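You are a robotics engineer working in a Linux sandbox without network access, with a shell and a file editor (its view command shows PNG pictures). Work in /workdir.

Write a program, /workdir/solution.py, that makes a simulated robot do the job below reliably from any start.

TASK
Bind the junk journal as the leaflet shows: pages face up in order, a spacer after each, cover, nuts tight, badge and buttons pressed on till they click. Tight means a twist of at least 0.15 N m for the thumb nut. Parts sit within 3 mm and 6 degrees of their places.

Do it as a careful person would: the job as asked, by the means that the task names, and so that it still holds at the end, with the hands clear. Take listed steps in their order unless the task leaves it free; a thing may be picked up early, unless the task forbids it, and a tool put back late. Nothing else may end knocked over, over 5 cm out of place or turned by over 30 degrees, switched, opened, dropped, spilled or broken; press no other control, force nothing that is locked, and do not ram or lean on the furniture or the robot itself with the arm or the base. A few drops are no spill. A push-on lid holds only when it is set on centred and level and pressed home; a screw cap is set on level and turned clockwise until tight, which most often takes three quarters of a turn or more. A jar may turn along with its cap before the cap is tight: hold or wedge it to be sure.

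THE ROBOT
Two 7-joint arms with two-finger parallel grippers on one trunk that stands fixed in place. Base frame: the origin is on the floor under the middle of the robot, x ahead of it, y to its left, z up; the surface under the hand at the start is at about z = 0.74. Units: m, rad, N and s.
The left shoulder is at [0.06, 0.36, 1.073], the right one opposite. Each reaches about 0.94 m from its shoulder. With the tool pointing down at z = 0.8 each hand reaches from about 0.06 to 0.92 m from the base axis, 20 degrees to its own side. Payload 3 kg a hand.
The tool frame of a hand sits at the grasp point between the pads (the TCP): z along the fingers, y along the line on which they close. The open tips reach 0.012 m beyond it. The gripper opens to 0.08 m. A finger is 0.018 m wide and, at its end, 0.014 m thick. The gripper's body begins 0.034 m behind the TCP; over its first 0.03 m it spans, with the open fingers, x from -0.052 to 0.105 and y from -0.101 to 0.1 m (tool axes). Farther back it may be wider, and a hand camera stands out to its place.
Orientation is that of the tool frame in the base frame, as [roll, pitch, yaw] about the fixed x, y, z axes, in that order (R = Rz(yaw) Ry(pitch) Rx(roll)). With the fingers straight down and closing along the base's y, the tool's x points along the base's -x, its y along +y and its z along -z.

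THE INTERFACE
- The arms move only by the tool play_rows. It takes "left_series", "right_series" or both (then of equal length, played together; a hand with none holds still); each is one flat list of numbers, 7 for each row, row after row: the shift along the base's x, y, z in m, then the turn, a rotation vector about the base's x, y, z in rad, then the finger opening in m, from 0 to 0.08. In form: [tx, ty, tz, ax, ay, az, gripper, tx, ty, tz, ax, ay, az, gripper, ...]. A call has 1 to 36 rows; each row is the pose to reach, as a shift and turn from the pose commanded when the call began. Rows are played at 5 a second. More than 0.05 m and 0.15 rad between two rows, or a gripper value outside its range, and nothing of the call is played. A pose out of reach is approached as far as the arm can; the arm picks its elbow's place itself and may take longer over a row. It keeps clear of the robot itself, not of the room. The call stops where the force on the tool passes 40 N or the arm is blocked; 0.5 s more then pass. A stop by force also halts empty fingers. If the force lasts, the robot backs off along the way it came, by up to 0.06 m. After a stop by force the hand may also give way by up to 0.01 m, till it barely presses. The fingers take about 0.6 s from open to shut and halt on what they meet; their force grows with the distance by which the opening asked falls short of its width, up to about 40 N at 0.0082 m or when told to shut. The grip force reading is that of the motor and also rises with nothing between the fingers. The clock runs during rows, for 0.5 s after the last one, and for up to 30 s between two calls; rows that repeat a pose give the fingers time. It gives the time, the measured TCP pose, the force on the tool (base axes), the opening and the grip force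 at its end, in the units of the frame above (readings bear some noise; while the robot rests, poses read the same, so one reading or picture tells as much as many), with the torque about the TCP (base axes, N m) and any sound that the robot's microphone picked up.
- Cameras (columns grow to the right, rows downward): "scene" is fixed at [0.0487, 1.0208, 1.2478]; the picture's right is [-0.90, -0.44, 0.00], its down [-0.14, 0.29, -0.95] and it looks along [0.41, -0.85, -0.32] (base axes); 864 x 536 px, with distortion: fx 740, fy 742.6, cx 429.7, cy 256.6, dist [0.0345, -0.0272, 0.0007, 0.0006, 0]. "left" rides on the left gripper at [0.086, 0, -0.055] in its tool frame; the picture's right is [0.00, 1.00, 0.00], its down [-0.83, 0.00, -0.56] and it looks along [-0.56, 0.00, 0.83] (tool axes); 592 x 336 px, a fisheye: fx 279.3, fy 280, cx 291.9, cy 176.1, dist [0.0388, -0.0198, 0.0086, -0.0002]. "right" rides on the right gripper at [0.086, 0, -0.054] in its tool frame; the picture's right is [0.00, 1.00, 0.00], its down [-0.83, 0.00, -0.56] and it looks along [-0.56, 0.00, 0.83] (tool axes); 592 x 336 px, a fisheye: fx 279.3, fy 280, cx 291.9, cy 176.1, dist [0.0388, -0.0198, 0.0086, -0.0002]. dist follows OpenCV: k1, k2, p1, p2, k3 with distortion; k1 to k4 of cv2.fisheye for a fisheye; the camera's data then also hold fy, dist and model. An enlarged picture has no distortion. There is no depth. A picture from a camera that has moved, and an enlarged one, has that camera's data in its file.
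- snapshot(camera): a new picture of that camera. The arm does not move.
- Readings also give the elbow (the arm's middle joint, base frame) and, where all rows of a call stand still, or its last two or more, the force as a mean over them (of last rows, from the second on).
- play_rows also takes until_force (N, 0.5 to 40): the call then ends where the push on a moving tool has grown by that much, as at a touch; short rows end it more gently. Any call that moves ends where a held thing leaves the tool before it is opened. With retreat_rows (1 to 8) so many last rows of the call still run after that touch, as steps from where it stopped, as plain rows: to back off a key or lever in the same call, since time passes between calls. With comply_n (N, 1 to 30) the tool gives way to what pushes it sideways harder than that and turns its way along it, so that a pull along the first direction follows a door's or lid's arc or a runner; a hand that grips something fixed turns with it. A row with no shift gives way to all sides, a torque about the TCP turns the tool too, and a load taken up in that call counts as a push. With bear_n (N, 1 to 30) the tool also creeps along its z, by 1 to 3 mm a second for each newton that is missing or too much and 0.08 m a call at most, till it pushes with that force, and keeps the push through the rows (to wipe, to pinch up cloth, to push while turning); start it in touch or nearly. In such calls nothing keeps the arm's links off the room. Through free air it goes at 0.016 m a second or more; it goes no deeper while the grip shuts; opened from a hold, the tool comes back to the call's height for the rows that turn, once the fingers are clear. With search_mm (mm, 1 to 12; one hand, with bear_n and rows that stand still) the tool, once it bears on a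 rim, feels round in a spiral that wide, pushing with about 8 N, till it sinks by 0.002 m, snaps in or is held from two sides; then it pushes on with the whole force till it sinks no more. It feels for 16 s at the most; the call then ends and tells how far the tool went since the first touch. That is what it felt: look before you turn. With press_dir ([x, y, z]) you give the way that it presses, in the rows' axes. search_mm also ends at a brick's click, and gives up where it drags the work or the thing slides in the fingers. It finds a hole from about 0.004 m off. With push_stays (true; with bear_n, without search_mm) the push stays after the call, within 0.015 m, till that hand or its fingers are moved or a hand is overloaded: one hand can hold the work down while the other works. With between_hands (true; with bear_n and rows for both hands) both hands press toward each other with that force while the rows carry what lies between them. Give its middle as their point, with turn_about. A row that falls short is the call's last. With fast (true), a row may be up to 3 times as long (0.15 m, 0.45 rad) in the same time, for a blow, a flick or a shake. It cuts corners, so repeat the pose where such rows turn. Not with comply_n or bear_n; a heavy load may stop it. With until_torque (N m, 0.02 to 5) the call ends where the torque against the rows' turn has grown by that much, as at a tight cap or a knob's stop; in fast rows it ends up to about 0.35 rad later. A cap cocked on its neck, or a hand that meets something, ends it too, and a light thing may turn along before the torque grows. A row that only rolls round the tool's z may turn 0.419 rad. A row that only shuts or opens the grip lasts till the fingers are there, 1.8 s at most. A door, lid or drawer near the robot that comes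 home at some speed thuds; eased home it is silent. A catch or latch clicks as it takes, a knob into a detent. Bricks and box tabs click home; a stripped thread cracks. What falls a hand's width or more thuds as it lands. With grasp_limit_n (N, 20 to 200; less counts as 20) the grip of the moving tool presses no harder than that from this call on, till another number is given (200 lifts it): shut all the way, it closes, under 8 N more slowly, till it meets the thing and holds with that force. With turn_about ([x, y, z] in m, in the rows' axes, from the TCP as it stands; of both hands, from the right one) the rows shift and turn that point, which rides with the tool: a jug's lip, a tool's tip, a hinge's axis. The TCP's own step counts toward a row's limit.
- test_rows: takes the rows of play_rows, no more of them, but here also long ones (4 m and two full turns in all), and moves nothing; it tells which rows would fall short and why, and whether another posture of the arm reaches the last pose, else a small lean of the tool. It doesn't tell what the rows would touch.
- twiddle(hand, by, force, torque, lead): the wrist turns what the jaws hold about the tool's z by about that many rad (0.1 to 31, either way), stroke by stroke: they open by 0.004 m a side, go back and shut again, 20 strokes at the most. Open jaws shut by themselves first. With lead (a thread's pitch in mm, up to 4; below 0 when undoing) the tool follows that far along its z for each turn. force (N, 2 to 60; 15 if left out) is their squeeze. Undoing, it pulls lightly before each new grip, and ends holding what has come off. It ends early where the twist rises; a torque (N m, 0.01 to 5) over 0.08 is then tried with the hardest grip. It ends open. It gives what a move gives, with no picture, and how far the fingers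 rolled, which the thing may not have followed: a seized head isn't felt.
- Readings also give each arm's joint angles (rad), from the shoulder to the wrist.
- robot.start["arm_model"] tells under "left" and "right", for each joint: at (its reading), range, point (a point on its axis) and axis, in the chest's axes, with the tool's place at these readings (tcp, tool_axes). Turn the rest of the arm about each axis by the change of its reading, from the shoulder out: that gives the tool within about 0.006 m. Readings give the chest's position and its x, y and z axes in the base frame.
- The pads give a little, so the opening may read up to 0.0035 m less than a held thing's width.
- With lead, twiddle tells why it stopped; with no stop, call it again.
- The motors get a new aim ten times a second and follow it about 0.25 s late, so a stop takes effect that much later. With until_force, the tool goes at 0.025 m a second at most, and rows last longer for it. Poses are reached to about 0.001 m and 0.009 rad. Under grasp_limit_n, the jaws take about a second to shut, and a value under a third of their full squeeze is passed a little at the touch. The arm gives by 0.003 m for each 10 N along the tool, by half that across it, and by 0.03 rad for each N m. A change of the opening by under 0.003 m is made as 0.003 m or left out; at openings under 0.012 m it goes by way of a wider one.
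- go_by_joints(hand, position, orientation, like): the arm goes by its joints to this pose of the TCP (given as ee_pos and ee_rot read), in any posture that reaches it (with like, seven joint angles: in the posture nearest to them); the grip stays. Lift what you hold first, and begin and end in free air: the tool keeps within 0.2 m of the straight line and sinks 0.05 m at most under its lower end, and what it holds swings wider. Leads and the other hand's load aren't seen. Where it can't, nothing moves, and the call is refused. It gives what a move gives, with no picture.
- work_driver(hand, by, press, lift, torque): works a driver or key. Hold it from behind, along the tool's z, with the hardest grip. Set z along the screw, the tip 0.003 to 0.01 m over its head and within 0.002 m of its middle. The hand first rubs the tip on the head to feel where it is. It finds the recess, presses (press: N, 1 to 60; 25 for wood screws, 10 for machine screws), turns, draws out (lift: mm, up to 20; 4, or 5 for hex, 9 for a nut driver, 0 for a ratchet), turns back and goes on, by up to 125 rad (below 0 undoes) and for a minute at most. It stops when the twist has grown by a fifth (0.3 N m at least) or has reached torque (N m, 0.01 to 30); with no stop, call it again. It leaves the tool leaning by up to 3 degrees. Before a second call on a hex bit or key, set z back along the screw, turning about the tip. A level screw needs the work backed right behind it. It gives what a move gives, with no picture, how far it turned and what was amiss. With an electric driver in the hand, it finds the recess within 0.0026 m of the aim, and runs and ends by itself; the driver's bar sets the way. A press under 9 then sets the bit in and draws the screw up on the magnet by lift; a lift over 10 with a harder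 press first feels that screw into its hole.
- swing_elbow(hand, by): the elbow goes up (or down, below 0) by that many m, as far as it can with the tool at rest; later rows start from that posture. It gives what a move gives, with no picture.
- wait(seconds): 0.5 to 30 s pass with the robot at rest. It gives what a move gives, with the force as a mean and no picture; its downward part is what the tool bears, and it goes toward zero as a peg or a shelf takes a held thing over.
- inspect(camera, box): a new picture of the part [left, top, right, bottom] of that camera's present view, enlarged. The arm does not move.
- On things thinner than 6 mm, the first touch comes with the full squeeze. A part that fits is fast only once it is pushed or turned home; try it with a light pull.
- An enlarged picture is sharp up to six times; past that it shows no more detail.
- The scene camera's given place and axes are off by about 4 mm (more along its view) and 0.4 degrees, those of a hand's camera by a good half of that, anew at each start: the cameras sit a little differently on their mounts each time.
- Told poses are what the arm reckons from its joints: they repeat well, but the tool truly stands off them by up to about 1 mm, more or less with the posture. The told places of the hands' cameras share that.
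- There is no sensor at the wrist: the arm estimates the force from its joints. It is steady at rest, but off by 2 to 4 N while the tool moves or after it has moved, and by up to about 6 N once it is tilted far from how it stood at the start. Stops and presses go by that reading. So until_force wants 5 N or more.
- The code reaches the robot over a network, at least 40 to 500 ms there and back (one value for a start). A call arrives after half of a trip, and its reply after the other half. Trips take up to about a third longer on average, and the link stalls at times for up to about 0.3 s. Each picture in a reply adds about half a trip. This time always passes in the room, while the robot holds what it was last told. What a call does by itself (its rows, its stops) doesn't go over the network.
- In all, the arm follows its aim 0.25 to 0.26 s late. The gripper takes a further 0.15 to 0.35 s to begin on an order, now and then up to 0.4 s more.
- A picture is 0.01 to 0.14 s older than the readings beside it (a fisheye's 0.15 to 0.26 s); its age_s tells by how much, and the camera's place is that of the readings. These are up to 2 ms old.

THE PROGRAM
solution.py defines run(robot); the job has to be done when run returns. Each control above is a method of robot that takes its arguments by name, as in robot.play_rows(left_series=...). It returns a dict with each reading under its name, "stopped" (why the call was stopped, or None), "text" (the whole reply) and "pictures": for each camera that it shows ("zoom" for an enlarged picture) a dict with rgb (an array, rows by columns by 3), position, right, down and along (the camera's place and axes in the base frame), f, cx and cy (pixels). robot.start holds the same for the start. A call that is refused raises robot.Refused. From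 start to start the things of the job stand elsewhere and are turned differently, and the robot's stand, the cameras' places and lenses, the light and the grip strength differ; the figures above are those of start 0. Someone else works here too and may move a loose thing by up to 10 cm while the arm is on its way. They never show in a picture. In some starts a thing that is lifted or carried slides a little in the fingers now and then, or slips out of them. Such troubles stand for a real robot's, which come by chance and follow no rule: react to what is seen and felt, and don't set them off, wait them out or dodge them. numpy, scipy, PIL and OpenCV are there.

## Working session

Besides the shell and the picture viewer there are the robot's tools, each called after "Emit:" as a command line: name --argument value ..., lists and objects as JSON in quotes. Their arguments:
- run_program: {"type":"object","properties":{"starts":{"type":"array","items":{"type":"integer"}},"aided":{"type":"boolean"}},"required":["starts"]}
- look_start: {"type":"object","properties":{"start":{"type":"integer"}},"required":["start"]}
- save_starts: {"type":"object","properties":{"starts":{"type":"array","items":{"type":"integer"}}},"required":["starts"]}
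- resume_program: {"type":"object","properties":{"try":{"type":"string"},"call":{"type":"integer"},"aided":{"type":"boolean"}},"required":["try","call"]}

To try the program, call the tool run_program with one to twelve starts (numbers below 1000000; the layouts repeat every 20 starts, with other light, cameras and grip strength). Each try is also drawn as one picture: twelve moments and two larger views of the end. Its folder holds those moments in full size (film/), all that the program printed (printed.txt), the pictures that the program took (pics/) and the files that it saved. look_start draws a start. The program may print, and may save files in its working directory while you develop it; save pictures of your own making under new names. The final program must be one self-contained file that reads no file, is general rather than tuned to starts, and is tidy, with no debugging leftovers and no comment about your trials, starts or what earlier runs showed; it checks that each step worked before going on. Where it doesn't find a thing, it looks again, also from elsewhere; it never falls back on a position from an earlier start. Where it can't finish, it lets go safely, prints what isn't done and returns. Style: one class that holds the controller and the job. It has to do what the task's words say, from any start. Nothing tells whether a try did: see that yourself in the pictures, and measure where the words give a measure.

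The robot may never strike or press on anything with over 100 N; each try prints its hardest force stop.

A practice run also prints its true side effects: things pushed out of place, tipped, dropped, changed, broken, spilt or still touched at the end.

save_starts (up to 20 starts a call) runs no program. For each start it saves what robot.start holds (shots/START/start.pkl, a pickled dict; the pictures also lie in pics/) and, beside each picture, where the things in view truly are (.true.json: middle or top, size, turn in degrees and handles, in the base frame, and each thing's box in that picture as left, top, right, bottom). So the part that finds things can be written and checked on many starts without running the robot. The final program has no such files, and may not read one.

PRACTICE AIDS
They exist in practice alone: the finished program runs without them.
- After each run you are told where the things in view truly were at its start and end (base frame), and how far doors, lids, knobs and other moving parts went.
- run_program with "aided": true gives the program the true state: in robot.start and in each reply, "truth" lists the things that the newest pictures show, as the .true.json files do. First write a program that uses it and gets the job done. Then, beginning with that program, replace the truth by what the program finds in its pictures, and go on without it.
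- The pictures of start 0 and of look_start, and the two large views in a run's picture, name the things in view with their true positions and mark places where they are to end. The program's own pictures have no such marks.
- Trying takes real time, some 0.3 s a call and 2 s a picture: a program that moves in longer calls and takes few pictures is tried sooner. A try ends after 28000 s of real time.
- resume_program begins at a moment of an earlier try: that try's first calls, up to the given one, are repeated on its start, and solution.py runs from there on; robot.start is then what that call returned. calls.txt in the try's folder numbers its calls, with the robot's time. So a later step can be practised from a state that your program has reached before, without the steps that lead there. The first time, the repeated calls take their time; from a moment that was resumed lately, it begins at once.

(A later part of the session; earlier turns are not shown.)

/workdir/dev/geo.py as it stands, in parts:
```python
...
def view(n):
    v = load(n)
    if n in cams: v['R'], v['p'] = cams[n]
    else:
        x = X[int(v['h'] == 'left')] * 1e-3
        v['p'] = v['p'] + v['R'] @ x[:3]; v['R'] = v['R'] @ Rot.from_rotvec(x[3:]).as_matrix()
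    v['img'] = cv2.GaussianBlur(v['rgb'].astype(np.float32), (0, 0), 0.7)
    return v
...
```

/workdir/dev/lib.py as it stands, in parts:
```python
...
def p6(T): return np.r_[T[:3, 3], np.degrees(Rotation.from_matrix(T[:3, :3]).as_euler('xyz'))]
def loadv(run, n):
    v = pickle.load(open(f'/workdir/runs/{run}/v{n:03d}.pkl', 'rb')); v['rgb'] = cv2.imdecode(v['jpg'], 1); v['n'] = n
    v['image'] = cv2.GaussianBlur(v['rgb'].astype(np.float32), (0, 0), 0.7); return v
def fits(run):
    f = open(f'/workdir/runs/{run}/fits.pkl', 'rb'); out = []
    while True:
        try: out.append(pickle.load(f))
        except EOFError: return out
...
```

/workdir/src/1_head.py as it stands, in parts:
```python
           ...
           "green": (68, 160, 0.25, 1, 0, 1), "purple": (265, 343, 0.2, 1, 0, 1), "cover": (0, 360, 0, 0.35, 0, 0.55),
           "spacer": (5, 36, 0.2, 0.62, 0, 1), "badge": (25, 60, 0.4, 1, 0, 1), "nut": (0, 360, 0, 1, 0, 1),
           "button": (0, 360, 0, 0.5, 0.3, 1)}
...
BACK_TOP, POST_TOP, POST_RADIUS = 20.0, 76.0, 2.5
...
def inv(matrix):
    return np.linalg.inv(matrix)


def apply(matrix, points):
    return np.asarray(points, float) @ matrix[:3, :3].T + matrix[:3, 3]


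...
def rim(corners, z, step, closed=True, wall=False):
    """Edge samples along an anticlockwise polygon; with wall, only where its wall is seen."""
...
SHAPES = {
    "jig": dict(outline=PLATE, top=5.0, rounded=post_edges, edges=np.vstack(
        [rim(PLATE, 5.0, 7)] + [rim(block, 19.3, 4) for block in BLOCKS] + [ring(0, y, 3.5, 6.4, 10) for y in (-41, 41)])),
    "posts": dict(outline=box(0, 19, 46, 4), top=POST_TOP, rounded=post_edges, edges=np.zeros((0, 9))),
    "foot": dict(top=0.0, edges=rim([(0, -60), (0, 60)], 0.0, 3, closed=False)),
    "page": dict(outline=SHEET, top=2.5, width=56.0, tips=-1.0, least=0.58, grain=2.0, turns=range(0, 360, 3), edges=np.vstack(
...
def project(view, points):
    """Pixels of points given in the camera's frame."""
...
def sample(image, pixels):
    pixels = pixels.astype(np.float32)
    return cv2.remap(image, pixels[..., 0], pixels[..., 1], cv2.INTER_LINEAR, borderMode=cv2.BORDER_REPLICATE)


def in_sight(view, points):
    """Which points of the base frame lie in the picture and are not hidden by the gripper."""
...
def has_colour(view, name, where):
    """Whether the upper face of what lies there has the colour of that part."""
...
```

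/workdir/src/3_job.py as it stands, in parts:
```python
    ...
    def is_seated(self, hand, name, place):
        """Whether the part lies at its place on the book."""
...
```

```bash
cd /workdir; cat src/3_job.py; cat dev/hooks.py; cat dev/build.sh
```

```text
    # ------------------------------------------------------------ finding parts

    def book(self):
        """The frame of the back cover with its posts."""
        return self.jig @ self.play_in_jig

    def hand_for(self, spot):
        hands = ["left", "right"] if apply(inv(self.jig), spot)[1] > 95 else ["right", "left"]
        return next((hand for hand in hands if self.in_reach(hand, pose(*spot) @ pose(z=30) @ DOWN)), hands[0])

    def look(self, hand, spot, distance=380.0):
        """An enlarged picture of the table round a spot, from above."""
        self.use(hand)
        self.opening[hand] = 80.0
        self.aim(hand, spot, distance, yaw_of(self.jig))
        return self.close_up(hand, [spot + (x, y, 0) for x, y in box(0, 0, 170, 170)])

    def loose_parts(self, view, kind, spot):
        """The names and poses of the parts of a kind that lie round a spot, those of the book left out."""
        parts = []
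        for score, where in sightings(view, kind, np.r_[spot[:2], self.table], 170):
            x, y, _ = apply(inv(self.jig), where[:3, 3])
            names = [name for name in COLOURS if kind_of(name) == kind and has_colour(view, name, where)]
            self.note("  sighting", kind, names, score, six_of(inv(self.jig) @ where))
            if names and x < 200 and (abs(x) > 72 or abs(y) > 40):
                parts.append((names[0], where))
        return parts

    def find(self, name, mistaken):
        """Looks where such a part was seen, then all over the table; gives the hand, its picture and the part's pose."""
        kind = kind_of(name)
        first = {"page": (50, 200), "cover": (50, -200), "spacer": (-140, 200)}.get(kind, (-110, -110))
        sweep = sorted(((x, y, 0) for x in (-140, 50) for y in range(-460, 461, 230)),
                       key=lambda spot: np.hypot(spot[0] - first[0], spot[1] - first[1]))
        sweep = list(apply(self.jig, sweep + [(-45, y, 0) for y in range(-345, 346, 230)]))
        for _ in range(25):
            if not self.hints[name] and not sweep:
                break
            spot = (self.hints[name] or sweep).pop(0)
            hand = self.hand_for(spot)
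            view = self.look(hand, spot)
            parts = [(other, where) for other, where in self.loose_parts(view, kind, spot)
                     if sum(apart(where, wrong) < 10 for wrong in mistaken) < 2]
            near = [where for other, where in parts if other == name and apart(where, pose(*spot)) < 110
                    and self.hand_for(where[:3, 3]) == hand][:1]
            for other, where in parts:
                hints = [hint for hint in self.hints[other] if apart(where, pose(*hint)) > 20]
                self.hints[other] = hints if near and where is near[0] else hints + [at_height(where, self.table)[:3, 3]]
            if near:
                return hand, view, near[0]
        raise Unfinished("the %s was not found" % name)

    def pin_down(self, hand, name, view, where):
        """The pose of a part that was seen from above, from a second picture close by; None if it isn't there."""
        kind = kind_of(name)
        close = self.close_up_of(hand, kind, where, margin=12)
        yaws = np.radians([0] if is_round(kind) else np.arange(-3, 3.1, 0.75))
        guesses = [along_sight(view, kind, where, where[2, 3] + rise) for rise in (-4, 0, 4)]
        score, guess = best_match(close, kind, guesses, 6, yaws, 0.45)
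        if is_long(kind):
            guess, share = fit([close], kind, guess, slack_of(kind))
        else:
            height = min(np.arange(self.table, self.table + 25, 0.5), key=lambda z: apart(
                along_sight(view, kind, where, z), along_sight(close, kind, guess, z)))
            guess = along_sight(close, kind, guess, self.table if height < self.table + 3 else height)
            guess, share = fit([close], kind, guess, slack_of(kind, height=0.05, lean=0.01))
        self.note("pinned", name, score, share, six_of(inv(where) @ guess))
        if share < 0.65 or not has_colour(close, name, guess):
            return None
        return levelled(guess) if lean_of(guess) < 0.02 else guess

    # ------------------------------------------------------------ taking parts

    def headroom(self, tool):
        """How far the gripper's body stays from the book, and from the leaflet that leans behind it."""
        x, y, z = apply(inv(self.book()) @ tool, BODY).T
        radius = POST_RADIUS if self.stack_top < POST_TOP - 12 else 12.0
        gaps = [np.linalg.norm(np.maximum([abs(x) - 68, abs(y) - 28, z - self.stack_top - 5], 0), axis=0)]
        gaps += [np.linalg.norm(np.maximum([np.hypot(x - post_x, y - post_y) - radius, z - POST_TOP - 3], 0), axis=0)
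                 for post_x, post_y in POSTS]
        x, _, z = apply(inv(self.jig @ self.leaflet) @ tool, BODY).T
        return np.min(gaps), np.min(0.5 * z - x)

    def find_leaflet(self, view, where):
        """Notes the nearest long straight edge behind a part that lies far back."""
        x, y, _ = apply(inv(self.jig), where[:3, 3])
        if x > 75:
            lines = match(view, "foot", self.jig @ pose(max(x, 115) + 80, y), 65, np.radians(range(-20, 21)), 1.0, count=40)
            feet = [inv(self.jig) @ line for score, line in lines if score > 0.55] + [pose(x + 140, y)]
            self.leaflet = max(feet, key=lambda foot: apply(inv(foot), [x, y, 0])[0])
            self.note("leaflet", six_of(self.leaflet), lines[0][0])

    def choose_grip(self, hand, kind, view, where, blocked):
        """The grip with most room: the tool's pose on the part, the opening, and whether the part can be fitted so."""
        shape = SHAPES[kind]
        self.find_leaflet(view, where)
        outline = np.c_[shape["outline"], np.zeros(len(shape["outline"]))]
        eye = apply(inv(where), view["camera"][:3, 3])
        shadow = np.vstack([outline, eye + (outline - eye) * eye[2] / (eye[2] - shape["top"])])[:, 1::-1]
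        own = cv2.fillConvexPoly(np.zeros((201, 201), np.uint8), cv2.convexHull(np.round(shadow + 100).astype(np.int32)), 1)
        clutter = clutter_map(view, where, 100) * (cv2.distanceTransform(1 - own, cv2.DIST_L2, 3) > 3.5)
        clutter = cv2.GaussianBlur(clutter, (0, 0), 2.0)
        shifts = {"page": (0, -10, 10, -45, 45), "cover": (0, -10, 10, -45, 45), "spacer": (0, -50, 50)}.get(kind, (0,))
        best, best_cost = None, np.inf
        for turn in np.radians(range(0, 360, 180 if is_long(kind) else 10)):
            across = apply(pose(yaw=-turn), outline)[:, 1]
            half = np.ptp(across) / 2
            for shift in shifts:
                jaws = pose(yaw=turn) @ pose(shift, across.max() - half)
                fingers = apply(jaws, [(x, side * y, 0) for x in range(-10, 11, 2) for y in half + np.arange(1, 20, 2)
                                       for side in (-1, 1)])
                crowding = (30 if is_long(kind) else 100) * sample(clutter, fingers[None, :, 1::-1] + 100).mean()
                crowding += 30 * sum(apart(where @ jaws, other) < 15 and abs(wrap(yaw_of(inv(other) @ where @ jaws), 0, np.pi)) < 0.45
                                     for other in blocked)
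                for pitch in (0.0, -0.35, 0.35):
                    grip = jaws @ pose(-4 * np.sign(pitch), 0, shape["tips"] + 5.5 * abs(pitch), 0, pitch) @ pose(z=TIP) @ DOWN
                    ready = (pitch == 0 and abs(shift) < 12 and (turn == 0 or kind == "spacer" or is_round(kind)))
                    to_book, to_leaflet = self.headroom(where @ grip)
                    cost = (crowding + (0 if ready else 10 if is_long(kind) else 7) + 8 * abs(pitch) + 0.12 * abs(shift)
                            + 0.7 * abs(self.heading(hand, where @ grip) - yaw_of(self.jig))
                            + 0.2 * max(0, 10 - to_book) + 0.15 * max(0, 10 - to_leaflet))
                    if cost < best_cost and to_book > (1 if is_long(kind) else 4) and self.in_reach(hand, where @ grip):
                        best, best_cost = (grip, 2 * half + 8, ready), cost
        self.note("grip", best and (six_of(best[0] @ DOWN), best[1:]), best_cost)
        return best

    def free_place(self, hand, kind):
        """A place on the bare table where a part has room for the fingers on both sides."""
        spot = apply(self.jig, [-150, -130, 0])
        plane = pose(*spot, yaw_of(self.jig))
        view = self.look(hand, spot)
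        colours, seen = plan_view(view, plane, 170, 1.0)
        brightness = colours.sum(axis=2)
        clutter = clutter_map(view, plane, 170) + (~seen | (brightness < 0.5 * np.median(brightness[seen])))
        half_x, half_y = np.abs(SHAPES[kind]["outline"]).max(axis=0).astype(int) + (15, 32)
        crowding = cv2.blur(clutter.astype(np.float32), (2 * half_y + 1, 2 * half_x + 1))
        places = [(crowding[170 + x, 170 + y] + 2e-5 * np.hypot(x, y), x, y) for x in range(-40, 61, 10) for y in range(-110, 111, 10)]
        for _, x, y in sorted(places):
            place = plane @ pose(x, y)
            tool = place @ pose(z=TIP) @ DOWN
            if self.in_reach(hand, tool) and min(self.headroom(tool)) > 25:
                return place
        raise Unfinished("there is no room to put the %s down" % kind)

    def close_on(self, hand, kind, where, grip):
        """Goes down round a part and grips it; gives its pose in the tool's frame, or None."""
        goal = where @ grip
        self.settle(hand, at_height(goal, max(goal[2, 3] + 15, self.table + TIP + 28)))
        left = self.lower(hand, goal)
        self.note("  left over", left)
        if left > max(1.5, SHAPES[kind]["top"] - SHAPES[kind]["tips"] - 2.6):
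            return None
        if self.reading["stopped"]:
            self.lift(hand, 0.5)
        asked = self.opening[hand] - 8
        self.set_fingers(hand, 0.0)
        self.note("  width", self.width(hand), self.reading[hand + "_finger_force"])
        if not (0.6 * asked if kind == "badge" else asked - 4) < self.width(hand) < asked + 2:
            self.set_fingers(hand, asked + 8)
            return None
        self.grip_width = self.width(hand)
        return inv(self.tool(hand)) @ where

    def release(self, hand):
        """Opens the fingers a little and takes the hand up."""
        self.grip_width = None
        self.set_fingers(hand, min(self.width(hand) + 8, 80.0))
        self.lift(hand, 12, pace=6.0)
        self.move(hand, at_height(self.tool(hand), max(self.tool(hand)[2, 3], self.table + CARRY - 10)), pace=20.0, rest=0)

    def put_down(self, hand, name, held):
        """Lays the part in the hand on its resting place."""
        goal = self.resting_place @ inv(held)
        if not self.in_reach(hand, goal) or abs(wrap(self.heading(hand, goal), yaw_of(self.jig))) > 3.2:
            goal = self.resting_place @ pose(yaw=0.8 * SIDE[hand]) @ inv(held)
        self.hints[name].insert(0, at_height(self.resting_place, self.table)[:3, 3])
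        self.travel(hand, pose(z=30) @ goal)
        self.lower(hand, goal, force=6)
        self.release(hand)

    def fetch(self, name):
        """Finds a part and takes it so that it can be fitted; gives the hand and the part's pose in the tool's frame."""
        kind, blocked, mistaken, bench = kind_of(name), [], [], None
        for _ in range(10):
            hand, view, where = self.find(name, mistaken)
            choice = self.choose_grip(hand, kind, view, where, blocked)
            if choice is None:
                mistaken += [where, where]
                continue
            grip, opening, ready = choice
            if not ready and bench is None:
                bench = self.free_place(hand, kind)
            self.opening[hand] = opening
            above = pose(z=45) @ where @ grip
            self.travel(hand, above)
            self.hints[name].insert(0, at_height(where, self.table)[:3, 3])
            if np.linalg.norm(six_of(inv(above) @ self.tool(hand)) * [1, 1, 1, 50, 50, 50]) > 6:
                blocked.append(where @ grip @ DOWN)
                continue
            pinned = self.pin_down(hand, name, view, where)
            if pinned is None:
                mistaken.append(where)
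                continue
            held = self.close_on(hand, kind, pinned, grip)
            if held is None:
                blocked.append(pinned @ grip @ DOWN)
                self.move(hand, above, pace=15.0)
                continue
            self.hints[name].pop(0)
            self.resting_place = pinned if ready else bench
            self.lift(hand, 15, pace=5.0)
            if is_round(kind) or kind == "spacer":
                turn = pose(yaw=round(yaw_of(grip @ DOWN) / np.pi) * np.pi if kind == "spacer" else yaw_of(grip @ DOWN))
                held, self.resting_place = held @ turn, self.resting_place @ (turn if ready else np.eye(4))
            if ready:
                return hand, held
            self.put_down(hand, name, held)
            blocked, bench = [], None
        raise Unfinished("the %s could not be picked up" % name)

    def measure_hold(self, hand, kind, held):
        """Where the part sits in the fingers now; None if the picture doesn't tell."""
        view = self.close_up_of(hand, kind, self.tool(hand) @ held, margin=6 if is_long(kind) else 10)
        guess = view["tool"] @ held
        slack = slack_of(kind) if is_long(kind) else slack_of(kind, 2.0, 1.0, 0.03)
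        fits = [fit([view], kind, guess, slack)]
        if fits[0][1] < 0.92:
            starts = [match(view, kind, guess @ pose(z=drop, pitch=pitch), 10, grain=0.5)[0]
                      for drop in (2, 0, -2, -4) for pitch in np.radians(range(-18, 19, 3))]
            fits += [fit([view], kind, start, slack, reach=1.0) for _, start in sorted(starts, key=lambda item: -item[0])[:5]]
        where, share = max(fits, key=lambda item: item[1])
        self.note("held", six_of(DOWN @ inv(view["tool"]) @ where) * [1, 1, 1, 57.3, 57.3, 57.3], share, fits[0][1])
        return inv(view["tool"]) @ where if share > 0.7 else None

    def line_up(self, hand, name, held, hover):
        """Brings the part in the hand to a pose, going by how it sits in the fingers; gives that, or None if it was put down."""
        kind = kind_of(name)
        high = at_height(hover, max(hover[2, 3], self.table + CARRY - TIP))
        if apart(self.tool(hand) @ held, hover) > 10:
            self.travel(hand, high @ inv(held))
        for goal in (high, hover, hover):
            measured = self.measure_hold(hand, kind, held)
            if measured is None or lean_of(measured) > 0.15 or abs(measured[0, 3]) > (16 if is_long(kind) else 6):
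                self.put_down(hand, name, held if measured is None else measured)
                return None
            change = np.linalg.norm(six_of(inv(held) @ measured) * [1, 1, 1, 40, 40, 40])
            held = measured
            if goal is hover and change < 0.5 and np.linalg.norm(six_of(inv(hover) @ self.tool(hand) @ held)[:3]) < 0.6:
                break
            self.settle(hand, hover @ inv(held))
        return held

    # ------------------------------------------------------------ fitting parts

    def overlook(self, hand):
        """Looks at the book from above its middle, and notes where its posts stand."""
        self.opening[hand] = 80.0
        self.travel(hand, self.jig @ OVERLOOK)
        return self.close_up(hand, apply(self.book(), [(x, y, z) for x, y in box(0, 0, 74, 34) for z in (self.stack_top, POST_TOP)]))

    def is_seated(self, hand, name, place):
        """Whether the part lies at its place on the book."""
        kind = kind_of(name)
        view = self.overlook(hand)
        posts, share = fit([view], "posts", self.book(), (0.5, 0.5, 1e-3, 1e-5, 1e-5, 0.005), reach=1.0)
        self.note("posts", six_of(inv(self.jig) @ posts), share)
        if share > 0.6:
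            self.play_in_jig = levelled(inv(self.jig) @ posts)
        if not is_long(kind):
            view = self.close_up_of(hand, kind, self.book() @ place)
        where, share = fit([view], kind, self.book() @ place, slack_of(kind, 1.0, 1.5, 0.02))
        error = six_of(inv(self.book() @ place) @ where)
        self.note("seated?", name, error * [1, 1, 1, 57.3, 57.3, 57.3], share, has_colour(view, name, where))
        return (share > 0.55 and np.linalg.norm(error[:2]) < 2 and abs(error[2]) < 2 and np.linalg.norm(error[3:]) < 0.06
                and has_colour(view, name, where))

    def thread(self, hand, name, held, place):
        """Slides the page, spacer or cover in the hand down the posts."""
        for _ in range(4):
            seat = self.book() @ place
            held = self.line_up(hand, name, held, at_height(seat, self.table + POST_TOP + 5))
            if held is None:
                return
            goal = seat @ inv(held)
            tips = seat[2, 3] + (6.0 if name == "spacer" else 0.3)     # the fingers stay over the ornament, or the page, below
            goal = at_height(goal, max(goal[2, 3] + 0.3, tips + TIP))
            self.lower(hand, goal)
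            height = (self.tool(hand) @ held)[2, 3] - self.table
            self.note("  down at", height, place[2, 3])
            if height < POST_TOP - 4:
                self.release(hand)
                return
            self.lift(hand, 7, pace=4.0)
        self.put_down(hand, name, held)

    def screw_on(self, hand, name, held, place):
        """Sets the nut in the hand on its post and turns it until it is tight."""
        for _ in range(4):
            seat = self.book() @ place
            held = self.line_up(hand, name, held, at_height(seat, self.table + POST_TOP + 4))
            if held is None:
                return
            self.lower(hand, seat @ inv(held), force=6)
            height = (self.tool(hand) @ held)[2, 3] - self.table
            self.note("  down at", height, place[2, 3])
            if height < POST_TOP - 3:
                break
            self.lift(hand, 6, pace=4.0)
        else:
            self.put_down(hand, name, held)
            return
        self.grip_width = None
        self.set_fingers(hand, 34.0)
        stops = 0
        for _ in range(9):
            # The fingertips pass over the button's stud.
            self.settle(hand, pose(*seat[:3, 3], yaw_of(self.tool(hand) @ DOWN)) @ pose(z=7.0 + TIP) @ DOWN)
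            self.reading = self.robot.twiddle(hand=hand, by=1.5 if stops else 10.0, force=40, torque=TWIST, lead=0.8)
            self.opening[hand] = self.width(hand)
            self.note("  twiddle", six_of(inv(seat) @ self.tool(hand) @ DOWN), self.reading["text"].split("finger_force")[-1].replace("\n", " ")[-260:])
            stops = stops + 1 if "twist" in str(self.reading["stopped"]) or "too hard" in str(self.reading["stopped"]) else 0
            if stops == 2:
                break
        self.release(hand)

    def press_on(self, hand, name, held, place):
        """Presses the badge or button in the hand onto its stud until it clicks."""
        for attempt in range(4):
            seat = self.book() @ place
            held = self.line_up(hand, name, held, pose(z=11) @ seat)
            if held is None:
                return
            self.heard = ""
            self.lower(hand, seat @ inv(held), force=6)
            self.note("  down at", six_of(inv(seat) @ self.tool(hand) @ held))
            for force in (12, 21, 30):
                if "snap" not in self.heard:
                    self.play(hand, [self.tool(hand)] * 8, bear_n=force)
                    self.note("  pressed", force, six_of(inv(seat) @ self.tool(hand) @ held), self.heard)
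            if "snap" in self.heard:
                self.release(hand)
                return
            self.lift(hand, 8, pace=4.0)
        self.put_down(hand, name, held)

    def add(self, name, place, method):
        """Fetches a part and fits it by the method, until it is seen at its place."""
        for _ in range(6):
            self.note("=====", name)
            try:
                hand, held = self.fetch(name)
                method(hand, name, held, place)
            except Slipped:
                self.note("SLIPPED", six_of(inv(self.jig) @ self.tool(self.hand) @ DOWN), self.reading["stopped"])
                self.hints[name].insert(0, at_height(self.tool(self.hand), self.table)[:3, 3])
                self.release(self.hand)
            if self.is_seated(self.hand, name, place):
                return
        raise Unfinished("the %s could not be fitted" % name)

    def steps(self):
        """The parts in the leaflet's order: name, place on the book, method."""
        height = BACK_TOP
        for name in [name for page in PAGE_ORDER for name in (page, "spacer")] + ["cover"]:
            yield name, pose(0, POSTS[0][1] if name == "spacer" else 0, height), self.thread
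            height += SHAPES[kind_of(name)]["top"]
        for x, y in POSTS:
            yield "nut", pose(x, y, height), self.screw_on
        yield "badge", pose(*BADGE_STUD, height), self.press_on
        for x, y in BUTTON_STUDS:
            # Turned so, the fingers pass between the nut and the badge.
            yield "button", pose(x, y, height, -0.87 * np.sign(x)), self.press_on

    def bind(self):
        steps = list(self.steps())
        try:
            self.find_jig()
            for hand in ("right", "left"):
                self.calibrate(hand)
            while steps:
                name, place, method = steps[0]
                self.add(name, place, method)
                if method == self.thread:
                    self.stack_top = place[2, 3] + SHAPES[kind_of(name)]["top"]
                steps.pop(0)
            print("The journal is bound.")
        except (Unfinished, self.robot.Refused) as trouble:
            print("Stopped: %s. Not fitted: %s." % (trouble, ", ".join(step[0] for step in steps)))
        self.park(self.hand)


def run(robot):
    Binder(robot).bind()

# ======== development hooks
import pickle as _pk, time as _time
np.set_printoptions(precision=2, suppress=True, linewidth=200)
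_LOG = open('log.txt', 'w'); _VIEWS = []
def _note(self, *a):
    print('[%.0f v%d]' % (self.reading['t'], len(_VIEWS) - 1), *[round(float(x), 2) if isinstance(x, (float, np.floating)) else x for x in a], file=_LOG, flush=True)
Binder.note = _note
def p6(T): return np.r_[T[:3, 3], np.degrees(Rotation.from_matrix(T[:3, :3]).as_euler('xyz'))]
_vo = Binder.view_of
def _view_of(self, hand, picture):
    v = _vo(self, hand, picture)
    if picture is not self.lens[hand]:
        v['n'] = len(_VIEWS); _VIEWS.append(1)
        _pk.dump({**{k: x for k, x in v.items() if k != 'image'}, 'jpg': cv2.imencode('.webp', picture['rgb'], [cv2.IMWRITE_WEBP_QUALITY, 98])[1], 'hand': hand, 'table': self.table, 'jig': self.jig}, open('v%03d.pkl' % v['n'], 'wb'))
    return v
Binder.view_of = _view_of
_fit = fit; _FITS = open('fits.pkl', 'wb')
def fit(views, kind, guess, slack, *a, **k):
    w, s = _fit(views, kind, guess, slack, *a, **k)
    _pk.dump(([v['n'] for v in views], kind, guess, slack, w, s), _FITS); _FITS.flush()
    return w, s
_play = Binder.play
def _play2(self, hand, tools, **o):
    try: return _play(self, hand, tools, **o)
    finally:
        r = self.reading; stop = r['stopped']
        if (stop and 'changed by as much' not in stop) or r.get('heard'): self.note('  PLAY', hand, o, p6(inv(self.jig if self.jig is not None else np.eye(4)) @ self.tool(hand) @ DOWN), 'F', r[hand + '_ft_force'], 'w', self.width(hand), str(stop)[:200], r.get('heard'))
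Binder.play = _play2
#!/bin/bash
# build.sh [test tail]: development build; with no argument, the job with hooks
cd /workdir; cat src/*.py dev/hooks.py $1 > solution.py; python3 -m py_compile solution.py
```

```bash
cd /workdir; for s in 40 50; do echo == $s; grep -v sighting runs/014_start$s/log.txt | sed 's/array//g; s/np.float64//' | cut -c1-170 | head -70; done; cat dev/show.py; cat dev/lib.py
```

```text
== 40
[23 v6] calibrated right [-1.04  1.94 -1.18 -1.19 -3.2   4.82  2.96 -2.72  0.05  0.07 -0.05 -4.97] [631.22 -49.9  740.06   0.     0.     0.  ] 0.18
[33 v6] touch 0.34
[58 v11] calibrated left [-2.29  0.45  4.1   4.23  0.84  0.08 -0.29  0.69  0.51 -0.19  0.01 -1.29] [630.93 -49.23 740.84   0.     0.     0.  ] 0.25
[69 v11] touch -0.54
[71 v11] ===== blue
[74 v12] grip (([ 0.,  0., 11.,  0.,  0.,  0.]), ((64.0), np.True_)) 0.15
[79 v13] pinned blue 0.84 0.99 [ 0.19 -0.44  0.07 -0.    0.    0.  ]
[82 v13]   left over 0.03
[84 v13]   width 54.9 27.3
[89 v14] held [ -0.45   0.98 -10.73   1.22   0.12  -0.08] 0.96 0.96
[94 v15] held [ -0.44   0.99 -10.72   1.22   0.11  -0.07] 0.95 0.95
[100 v15]   down at 21.96 20.0
[105 v16] posts [-0.23 -0.19 -0.   -0.    0.    0.  ] 0.85
[105 v16] seated? blue [-0.3  -0.3  -0.12 -0.02  0.06 -0.05] 0.8 True
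[105 v16] ===== spacer
[109 v17] grip (([ 0.,  0., 13.,  0.,  0.,  0.]), ((22.0), np.True_)) 2.33
[113 v18] pinned spacer 0.73 0.99 [-0.04 -0.09  0.15 -0.    0.    0.  ]
[120 v18]   left over -0.25
[122 v18]   width 13.0 28.7
[126 v19] held [  0.78   0.87 -13.23  -1.93   0.17   0.09] 0.97 0.97
[132 v20] held [  0.76   0.87 -13.21  -1.99   0.19   0.08] 0.98 0.98
[138 v21] held [  0.77   0.87 -13.22  -2.     0.18   0.07] 0.98 0.98
[147 v21]   down at 27.71 22.5
[153 v22] posts [ 0.05 -0.28 -0.    0.    0.    0.  ] 0.88
[153 v22] seated? spacer [-0.48 -0.79  0.29 -0.27  0.34  0.01] 0.7 False
[153 v22] ===== spacer
[157 v23] grip (([ 0.,  0., 13.,  0.,  0.,  0.]), ((22.0), np.True_)) 0.61
[161 v24] pinned spacer 0.71 0.97 [-0.73 -0.49  0.19  0.    0.    0.  ]
[168 v24]   left over 0.11
[170 v24]   width 13.0 28.1
[175 v25] held [  0.89   1.02 -13.15   0.47   0.    -0.12] 0.99 0.99
[181 v26] held [  0.85   1.02 -13.12   0.48   0.01  -0.06] 0.96 0.96
[184 v26]   down at 28.47 22.5
[191 v27] posts [ 0.03 -0.2  -0.   -0.    0.    0.  ] 0.88
[191 v27] seated? spacer [-2.    0.1   4.68  1.2   2.7   0.62] 0.5 False
[191 v27] ===== spacer
[194 v28] grip (([ 0.,  0., 13.,  0.,  0.,  0.]), ((22.0), np.True_)) 2.87
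[198 v29] pinned spacer 0.73 0.99 [-0.25 -0.26  0.15 -0.    0.    0.  ]
[201 v30] grip (([ 0.,  0., 13.,  0.,  0.,  0.]), ((22.0), np.True_)) 0.7
[205 v31] pinned spacer 0.76 1.0 [-0.36 -0.54  0.09 -0.    0.    0.  ]
[208 v31]   left over -0.39
[210 v31]   width 13.0 27.8
[214 v32] held [ -0.2    0.99 -12.39   0.32   0.02   0.32] 0.99 0.99
[216 v33] held [ -0.23   1.   -12.36   0.31   0.05   0.29] 0.99 0.99
[221 v33]   down at 34.34 22.5
[227 v34] posts [ 0.03 -0.66 -0.    0.    0.    0.  ] 0.88
[227 v34] seated? spacer [-0.38  0.46  1.26  0.59 -0.62  0.84] 0.32 True
[227 v34] ===== spacer
[231 v35] grip (([ 0.,  0., 13.,  0.,  0.,  0.]), ((22.0), np.True_)) 0.54
[235 v36] pinned spacer 0.73 0.98 [-0.3   0.05  0.28  0.    0.    0.  ]
[238 v37] grip (([ 0.,  0., 13.,  0.,  0.,  0.]), ((22.0), np.True_)) 4.52
[242 v38] pinned spacer 0.76 0.99 [-0.47 -0.04  0.04  0.    0.    0.  ]
[245 v39] grip (([ 0.,  0., 13.,  0.,  0.,  0.]), ((22.0), np.True_)) 0.12
[248 v40] pinned spacer 0.74 1.0 [-0.19 -0.13  0.08  0.    0.    0.  ]
[251 v41] grip (([ 0.,  0., 13.,  0.,  0.,  0.]), ((22.0), np.True_)) 4.53
[255 v42] pinned spacer 0.76 0.99 [-0.31 -0.31  0.11  0.    0.    0.  ]
[322 v55] grip (([ 0.,  0., 13.,  0.,  0.,  0.]), ((22.0), np.True_)) 8.15
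[326 v56] pinned spacer 0.45 0.48 [-1.86 -0.8   2.61 -0.   -0.04  0.02]
[403 v70] grip (([ 0.,  0., 13.,  0.,  0.,  0.]), ((22.0), np.True_)) 8.07
[407 v71] pinned spacer 0.43 0.47 [-1.1  -0.66  4.05  0.01 -0.01  0.02]
== 50
[23 v6] calibrated right [ 0.8   0.62 -0.21 -3.3   3.63 -1.34  2.2   2.2   0.11  0.14  0.09  0.15] [ 530.57 -200.54  740.14    0.      0.     -0.  ] 0.14
[34 v6] touch -0.04
[57 v11] calibrated left [-1.05  1.77  3.75 -2.31  4.12  3.12 -0.14  0.38  0.68 -0.03  0.19  1.09] [ 530.41 -200.07  740.78    0.      0.     -0.  ] 0.17
[68 v11] touch -0.18
[70 v11] ===== blue
[73 v12] grip (([ 0.,  0., 11.,  0.,  0.,  0.]), ((64.0), np.True_)) 1.73
[78 v13] pinned blue 0.82 1.0 [ 0.16 -0.29 -0.29  0.    0.   -0.  ]
[85 v13]   left over -1.01
[87 v13]   width 54.8 41.3
[91 v14] held [ 0.1   0.45 -9.92  0.59  0.08  0.37] 0.99 0.99
[97 v15] held [ 0.09  0.46 -9.91  0.57  0.09  0.36] 1.0 1.0
[102 v16] held [ 0.09  0.46 -9.91  0.57  0.09  0.35] 0.99 0.99
[111 v16]   down at 22.19 20.0
[117 v17] posts [ 0.17 -0.45 -0.    0.    0.    0.  ] 0.88
[117 v17] seated? blue [-0.38  0.1  -0.24  0.04  0.13  0.14] 0.81 True
[117 v17] ===== spacer
[120 v18] grip (([ 0.,  0., 13.,  0.,  0.,  0.]), ((22.0), np.True_)) 4.41
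[124 v19] pinned spacer 0.8 0.99 [-0.11 -0.03  0.01  0.    0.   -0.  ]
[132 v19]   left over -0.01
[133 v19]   width 12.7 40.5
[138 v20] held [ -0.1    0.46 -13.31  -0.22   0.14  -0.11] 0.99 0.99
[144 v21] held [ -0.11   0.45 -13.3   -0.4    0.15  -0.09] 0.98 0.98
[150 v22] held [ -0.13   0.45 -13.28  -0.43   0.16  -0.08] 0.98 0.98
[153 v22]   down at 27.23 22.5
[159 v23] posts [ 0.35 -0.26 -0.   -0.    0.   -0.  ] 0.88
[159 v23] seated? spacer [-0.66 -0.75  0.89  0.86  0.61  0.03] 0.78 True
[159 v23] ===== red
[180 v27] grip (([ 0.,  0., 11.,  0.,  0.,  0.]), ((64.0), np.True_)) 0.24
[184 v28] pinned red 0.81 0.91 [-0.45  0.18 -0.13  0.    0.   -0.  ]
[189 v28]   left over 0.53
[191 v28]   width 54.8 41.7
[195 v29] held [  0.     0.12 -11.2   -0.89   0.22   0.06] 0.99 0.99
[201 v30] held [ -0.01   0.09 -11.19  -0.87   0.23   0.05] 0.95 0.95
[204 v30]   down at 30.01 28.5
[210 v31] posts [ 0.3  -0.59 -0.    0.    0.    0.  ] 0.88
[210 v31] seated? red [ 0.37 -0.54 -0.18  0.26  0.06 -0.03] 0.85 True
[210 v31] ===== spacer
[218 v32] grip (([ 0.,  0., 13.,  0.,  0.,  0.]), ((22.0), np.True_)) 1.81
[222 v33] pinned spacer 0.74 0.98 [-0.25 -0.03 -0.17  0.    0.   -0.  ]
[229 v33]   left over 0.67
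[230 v33]   width 12.7 41.0
[235 v34] held [  0.18   0.46 -13.76  -0.11   0.33   0.03] 1.0 1.0
[241 v35] held [  0.16   0.49 -13.71   0.19   0.35  -0.01] 0.99 0.99
[246 v36] held [  0.18   0.48 -13.72   0.07   0.34  -0.02] 1.0 1.0
[250 v36]   down at 35.38 31.0
[255 v37] posts [ 0.26 -0.31 -0.   -0.    0.    0.  ] 0.88
[255 v37] seated? spacer [-0.43 -0.65 -0.26  0.36  0.19  0.  ] 0.67 False
[255 v37] ===== spacer
[259 v38] grip (([ 0.,  0., 13.,  0.,  0.,  0.]), ((22.0), np.True_)) 1.54
[263 v39] pinned spacer 0.79 1.0 [ 0.38 -0.17 -0.13  0.    0.   -0.  ]
[270 v39]   left over 0.13
[272 v39]   width 12.7 41.5
[277 v40] held [ -0.95   0.48 -12.91   0.01   0.18  -0.09] 0.99 0.99
[278 v41] held [ -0.99   0.47 -12.87   0.03   0.21  -0.1 ] 0.98 0.98
[282 v41]   down at 36.43 31.0
[287 v42] posts [ 0.51 -0.42 -0.    0.    0.    0.  ] 0.88
[287 v42] seated? spacer [-1.61  0.38  3.21  1.61  1.67  0.42] 0.61 True
[287 v42] ===== spacer
[290 v43] grip (([ 0.,  0., 13.,  0.,  0.,  0.]), ((22.0), np.True_)) 4.54
[294 v44] pinned spacer 0.79 1.0 [-0.41 -0.1   0.01 -0.    0.   -0.  ]
[297 v45] grip (([ 0.,  0., 13.,  0.,  0.,  0.]), ((22.0), np.True_)) 4.28
[301 v46] pinned spacer 0.78 0.99 [ 0.23 -0.19 -0.19 -0.    0.   -0.  ]
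[307 v48] grip (([ 0.,  0., 13.,  0.,  0.,  0.]), ((22.0), np.True_)) 0.51
[311 v49] pinned spacer 0.78 0.98 [-0.19 -0.09 -0.11  0.    0.   -0.  ]
[319 v49]   left over 0.21
[320 v49]   width 12.7 40.8
[325 v50] held [ -0.07   0.47 -13.11   0.16   0.03   0.11] 0.99 0.99
[331 v51] held [ -0.13   0.47 -13.05   0.11   0.07   0.04] 0.99 0.99
[336 v52] held [ -0.1    0.46 -13.08  -0.05   0.05   0.  ] 0.99 0.99
[346 v52]   down at 42.63 31.0
# show.py [scale=..] run:n,n,n-m ...
exec(open('/workdir/dev/lib.py').read())
ims = []; opt = dict(scale=0.75, cols=4, raw=0)
for a in sys.argv[1:]:
    if '=' in a: k, x = a.split('='); opt[k] = type(opt[k])(x); continue
    run, ns = a.split(':'); F = fits(run)
    for part in ns.split(','):
        lo, hi = (part.split('-') * 2)[:2]
        for n in range(int(lo), int(hi) + 1):
            f = [x for x in F if n in x[0]]; f = [] if opt['raw'] else sorted(f, key=lambda x: x[5])[-1:]
            ims.append(draw(loadv(run, n), [(x[1], x[4]) for x in f], run.split('_')[1] + ' ' + ' '.join(f'{x[1]} {x[5]:.2f}' for x in f)))
sheet(ims, cols=opt['cols'], scale=opt['scale'])
import sys, glob, pickle
exec(''.join(open(f).read() for f in sorted(glob.glob('/workdir/src/*.py'))))
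np.set_printoptions(precision=2, suppress=True, linewidth=200)
def p6(T): return np.r_[T[:3, 3], np.degrees(Rotation.from_matrix(T[:3, :3]).as_euler('xyz'))]
def loadv(run, n):
    v = pickle.load(open(f'/workdir/runs/{run}/v{n:03d}.pkl', 'rb')); v['rgb'] = cv2.imdecode(v['jpg'], 1); v['n'] = n
    v['image'] = cv2.GaussianBlur(v['rgb'].astype(np.float32), (0, 0), 0.7); return v
def fits(run):
    f = open(f'/workdir/runs/{run}/fits.pkl', 'rb'); out = []
    while True:
        try: out.append(pickle.load(f))
        except EOFError: return out
def draw(v, items=(), label=''):
    im = v['rgb'].copy()
    for kind, where in items:
        t = trace(v, kind, where, 0.25)
        if t is None: continue
        e, w = edge_errors(v, where, t)
        for u, a, b in zip(project(v, apply(inv(v['camera']) @ where, t[0])), e, w):
            cv2.circle(im, tuple((u * 8).round().astype(int)), 7, (0, 255, 255) if abs(a) < 0.3 and b > 0 else (255, 0, 255), -1, cv2.LINE_AA, 3)
    im = np.ascontiguousarray(im[::-1, ::-1]); cv2.putText(im, f"{v['n']} {label}", (3, 16), 0, 0.55, (0, 255, 255), 1, cv2.LINE_AA)
    return im
def sheet(ims, out='/workdir/dev/v.png', cols=4, scale=0.75):
    H = max(i.shape[0] for i in ims); W = max(i.shape[1] for i in ims); cols = min(cols, len(ims))
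    M = np.zeros((H * ((len(ims) + cols - 1) // cols), W * cols, 3), np.uint8)
    for k, i in enumerate(ims): M[H * (k // cols):H * (k // cols) + i.shape[0], W * (k % cols):W * (k % cols) + i.shape[1]] = i
    cv2.imwrite(out, cv2.resize(M, None, fx=scale, fy=scale, interpolation=cv2.INTER_AREA)[..., ::-1])
```

```bash
cd /workdir; python3 dev/show.py cols=3 scale=0.8 014_start40:16,21,22,27,29 014_start50:23,31,37,44
```

```text
(no output)
```

View /workdir/dev/v.png

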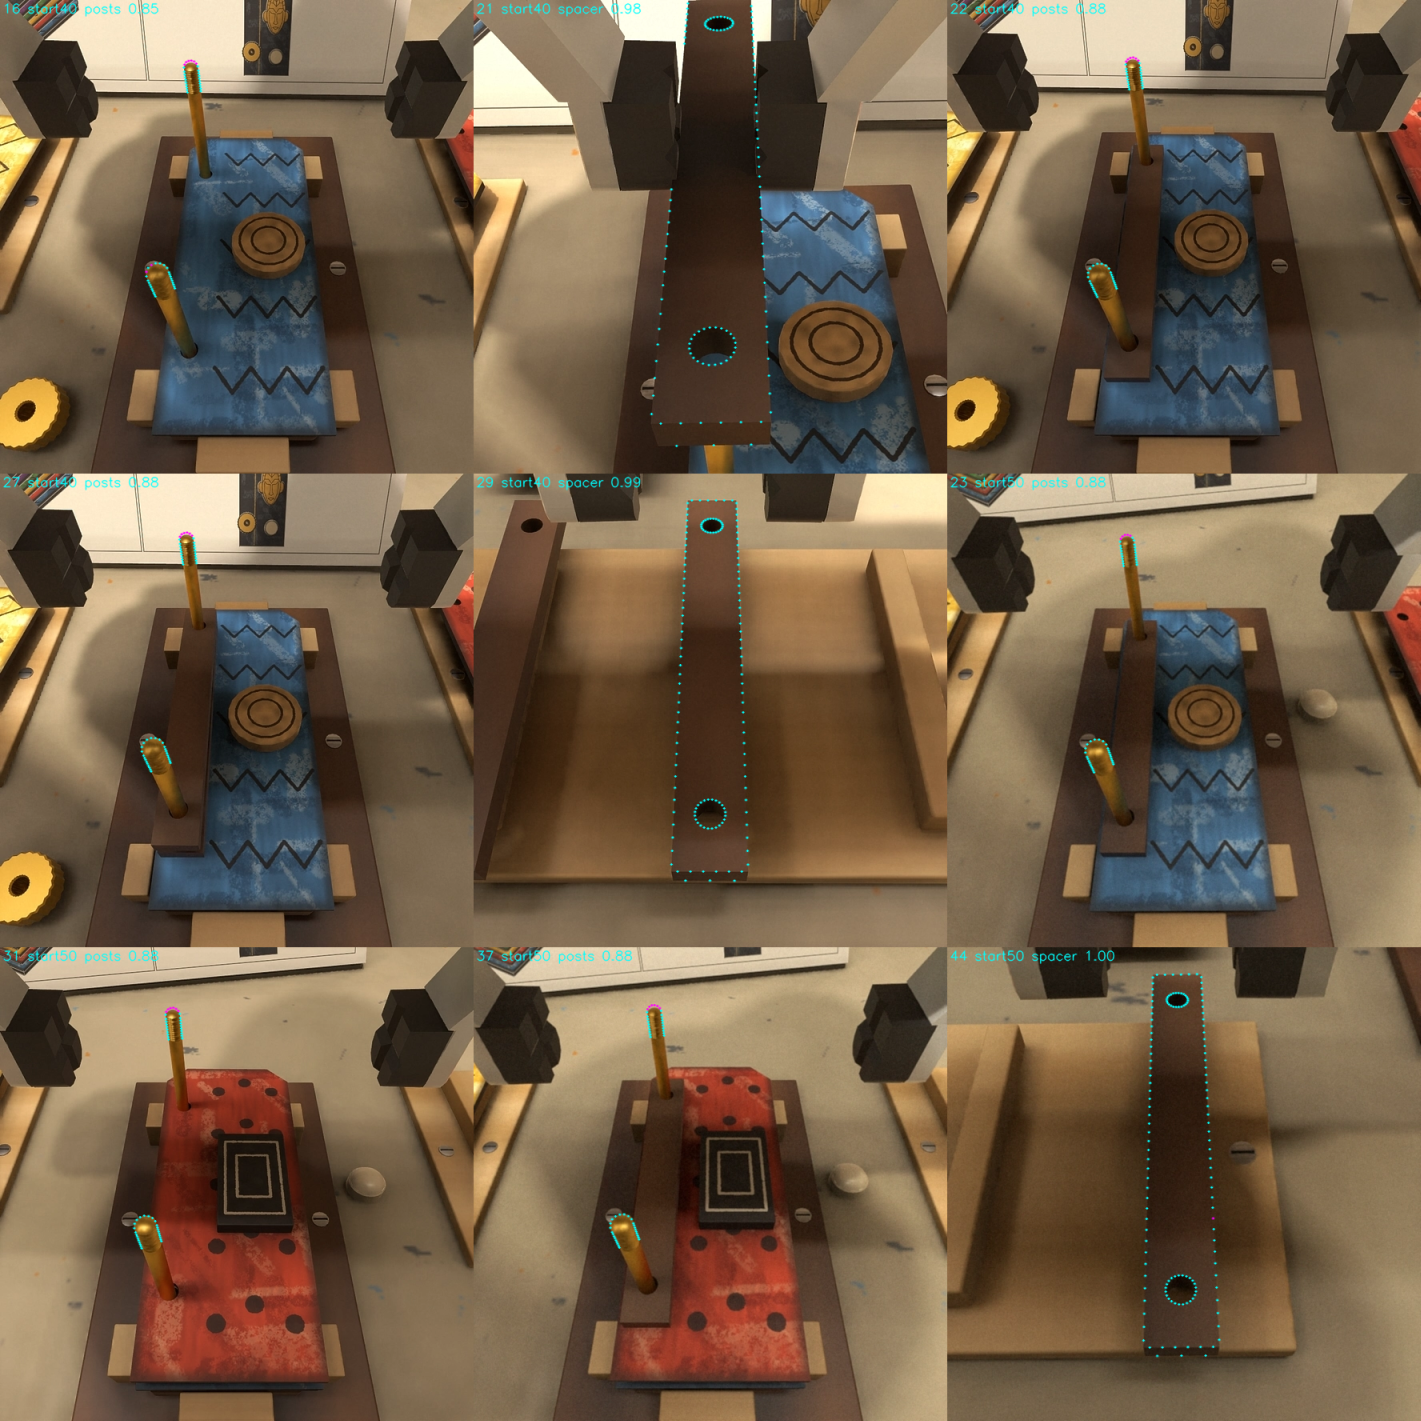

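```bash
cd /workdir; cat > dev/col.py <<'EOF'
exec(open('/workdir/dev/lib.py').read())
def hsv(view, kind, where):
    shape = SHAPES[kind]
    points = apply(where, [(part * x, part * y, shape["top"]) for part in (0.6, 0.7, 0.85) for x, y in rim(shape["outline"], 0, 4)[:, :2]])
    seen = in_sight(view, points)
    colours = sample(view["image"], project(view, apply(inv(view["camera"]), points[seen]))[None])
    return cv2.cvtColor(np.median(colours, axis=1)[None] / 255, cv2.COLOR_RGB2HSV)[0, 0]
for run in sys.argv[1:]:
    for ns, kind, g, sl, w, s in fits(run):
        if kind not in ('jig', 'posts') and s > 0.6:
            v = loadv(run, ns[0]); print(run, ns[0], kind, round(s, 2), hsv(v, kind, w), p6(inv(v['jig']) @ w)[:3].round())
EOF
python3 dev/col.py 014_start40 014_start50 | head -70
```

```text
014_start40 13 page 0.99 [206.89   0.36   0.45] [ 40. 225.  14.]
014_start40 14 page 0.96 [204.68   0.3    0.27] [-0.  1. 98.]
014_start40 15 page 0.95 [207.27   0.31   0.31] [ 0.  0. 81.]
014_start40 16 page 0.8 [203.71   0.32   0.33] [-1. -0. 20.]
014_start40 18 spacer 0.99 [24.31  0.62  0.25] [-125.  125.   14.]
014_start40 19 spacer 0.97 [22.49  0.59  0.17] [ 0. 20. 98.]
014_start40 20 spacer 0.98 [21.26  0.58  0.16] [ 0. 18. 81.]
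014_start40 21 spacer 0.98 [23.63  0.56  0.2 ] [-1. 18. 81.]
014_start40 22 spacer 0.7 [24.78  0.63  0.22] [-0. 18. 23.]
014_start40 24 spacer 0.97 [23.65  0.62  0.28] [-125.  225.   14.]
014_start40 25 spacer 0.99 [24.64  0.6   0.22] [ 0. 20. 97.]
014_start40 26 spacer 0.96 [22.86  0.59  0.2 ] [-0. 18. 81.]
014_start40 29 spacer 0.99 [24.87  0.62  0.28] [-125.  275.   14.]
014_start40 31 spacer 1.0 [22.9   0.6   0.22] [-125.  175.   14.]
014_start40 32 spacer 0.99 [22.05  0.56  0.15] [-0. 20. 98.]
014_start40 33 spacer 0.99 [22.6   0.54  0.17] [ 0. 19. 81.]
014_start40 36 spacer 0.98 [23.83  0.63  0.25] [-125.  275.   14.]
014_start40 38 spacer 0.99 [22.68  0.63  0.22] [-125.  325.   14.]
014_start40 40 spacer 1.0 [23.12  0.64  0.24] [-125.  275.   14.]
014_start40 42 spacer 0.99 [23.37  0.62  0.24] [-125.  325.   14.]
014_start50 13 page 1.0 [206.49   0.38   0.46] [ 30. 232.  14.]
014_start50 14 page 0.99 [207.36   0.33   0.33] [-0.  0. 98.]
014_start50 15 page 1.0 [206.85   0.35   0.3 ] [ 0. -1. 81.]
014_start50 16 page 0.99 [206.24   0.34   0.34] [ 0.  0. 81.]
014_start50 17 page 0.81 [205.65   0.35   0.39] [-0. -0. 20.]
014_start50 19 spacer 0.99 [24.39  0.61  0.22] [-125.  325.   14.]
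014_start50 20 spacer 0.99 [25.05  0.59  0.17] [ 0. 19. 98.]
014_start50 21 spacer 0.98 [24.43  0.58  0.17] [ 0. 18. 81.]
014_start50 22 spacer 0.98 [24.79  0.58  0.18] [-0. 18. 81.]
014_start50 23 spacer 0.78 [23.83  0.61  0.22] [-0. 18. 23.]
014_start50 28 page 0.91 [9.54 0.77 0.47] [  26. -135.   14.]
014_start50 29 page 0.99 [10.28  0.75  0.45] [ 1. -1. 99.]
014_start50 30 page 0.95 [10.48  0.76  0.46] [ 0. -1. 81.]
014_start50 31 page 0.85 [10.39  0.78  0.49] [ 1. -1. 28.]
014_start50 33 spacer 0.98 [24.33  0.6   0.3 ] [-125.  225.   14.]
014_start50 34 spacer 1.0 [23.49  0.61  0.2 ] [ 1. 18. 99.]
014_start50 35 spacer 0.99 [23.86  0.6   0.21] [ 1. 19. 81.]
014_start50 36 spacer 1.0 [24.94  0.6   0.22] [ 0. 19. 81.]
014_start50 37 spacer 0.67 [25.46  0.66  0.25] [-0. 18. 31.]
014_start50 39 spacer 1.0 [22.8   0.61  0.21] [-125.  175.   14.]
014_start50 40 spacer 0.99 [23.95  0.59  0.15] [-0. 19. 98.]
014_start50 41 spacer 0.98 [25.24  0.56  0.17] [ 1. 19. 81.]
014_start50 42 spacer 0.61 [24.24  0.62  0.2 ] [-1. 19. 34.]
014_start50 44 spacer 1.0 [24.45  0.62  0.22] [-125.  125.   14.]
014_start50 46 spacer 0.99 [23.71  0.62  0.22] [-125.  125.   14.]
014_start50 49 spacer 0.98 [24.33  0.61  0.28] [-125.  275.   14.]
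014_start50 50 spacer 0.99 [25.17  0.6   0.21] [ 0. 18. 99.]
014_start50 51 spacer 0.99 [23.54  0.61  0.21] [ 1. 18. 81.]
014_start50 52 spacer 0.99 [25.02  0.62  0.19] [ 1. 18. 80.]
014_start50 55 spacer 0.99 [25.07  0.62  0.25] [-125.  125.   14.]
014_start50 56 spacer 0.99 [23.11  0.58  0.17] [ 0. 19. 98.]
014_start50 57 spacer 0.99 [23.52  0.58  0.19] [ 0. 18. 81.]
```

```bash
cd /workdir; python3 - <<'EOF'
import re
p='src/1_head.py'; s=open(p).read()
s=s.replace('"spacer": (5, 36, 0.2, 0.62, 0, 1)','"spacer": (5, 40, 0.15, 0.8, 0, 1)')
open(p,'w').write(s)
p='src/3_job.py'; s=open(p).read()
s=s.replace('''if share < 0.65 or not has_colour(close, name, guess):''','''if share < 0.65 or (kind == "page" and not has_colour(close, name, guess)):''')
s=s.replace('''        return (share > 0.55 and np.linalg.norm(error[:2]) < 2 and abs(error[2]) < 2 and np.linalg.norm(error[3:]) < 0.06
                and has_colour(view, name, where))''','''        return share > 0.55 and np.linalg.norm(error[:2]) < 2 and abs(error[2]) < 2 and np.linalg.norm(error[3:]) < 0.06''')
s=s.replace('''            if self.is_seated(self.hand, name, place):
                return
''','''            if self.is_seated(self.hand, name, place):
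                return
            if self.on_posts:
                break
''')
s=s.replace('''            self.note("=====", name)
''','''            self.note("=====", name)
            self.on_posts = False
''')
s=s.replace('''            if height < POST_TOP - 4:
''','''            if height < POST_TOP - 4:
                self.on_posts = True
''')
open(p,'w').write(s)
EOF
dev/build.sh
```

```text
(no output)
```

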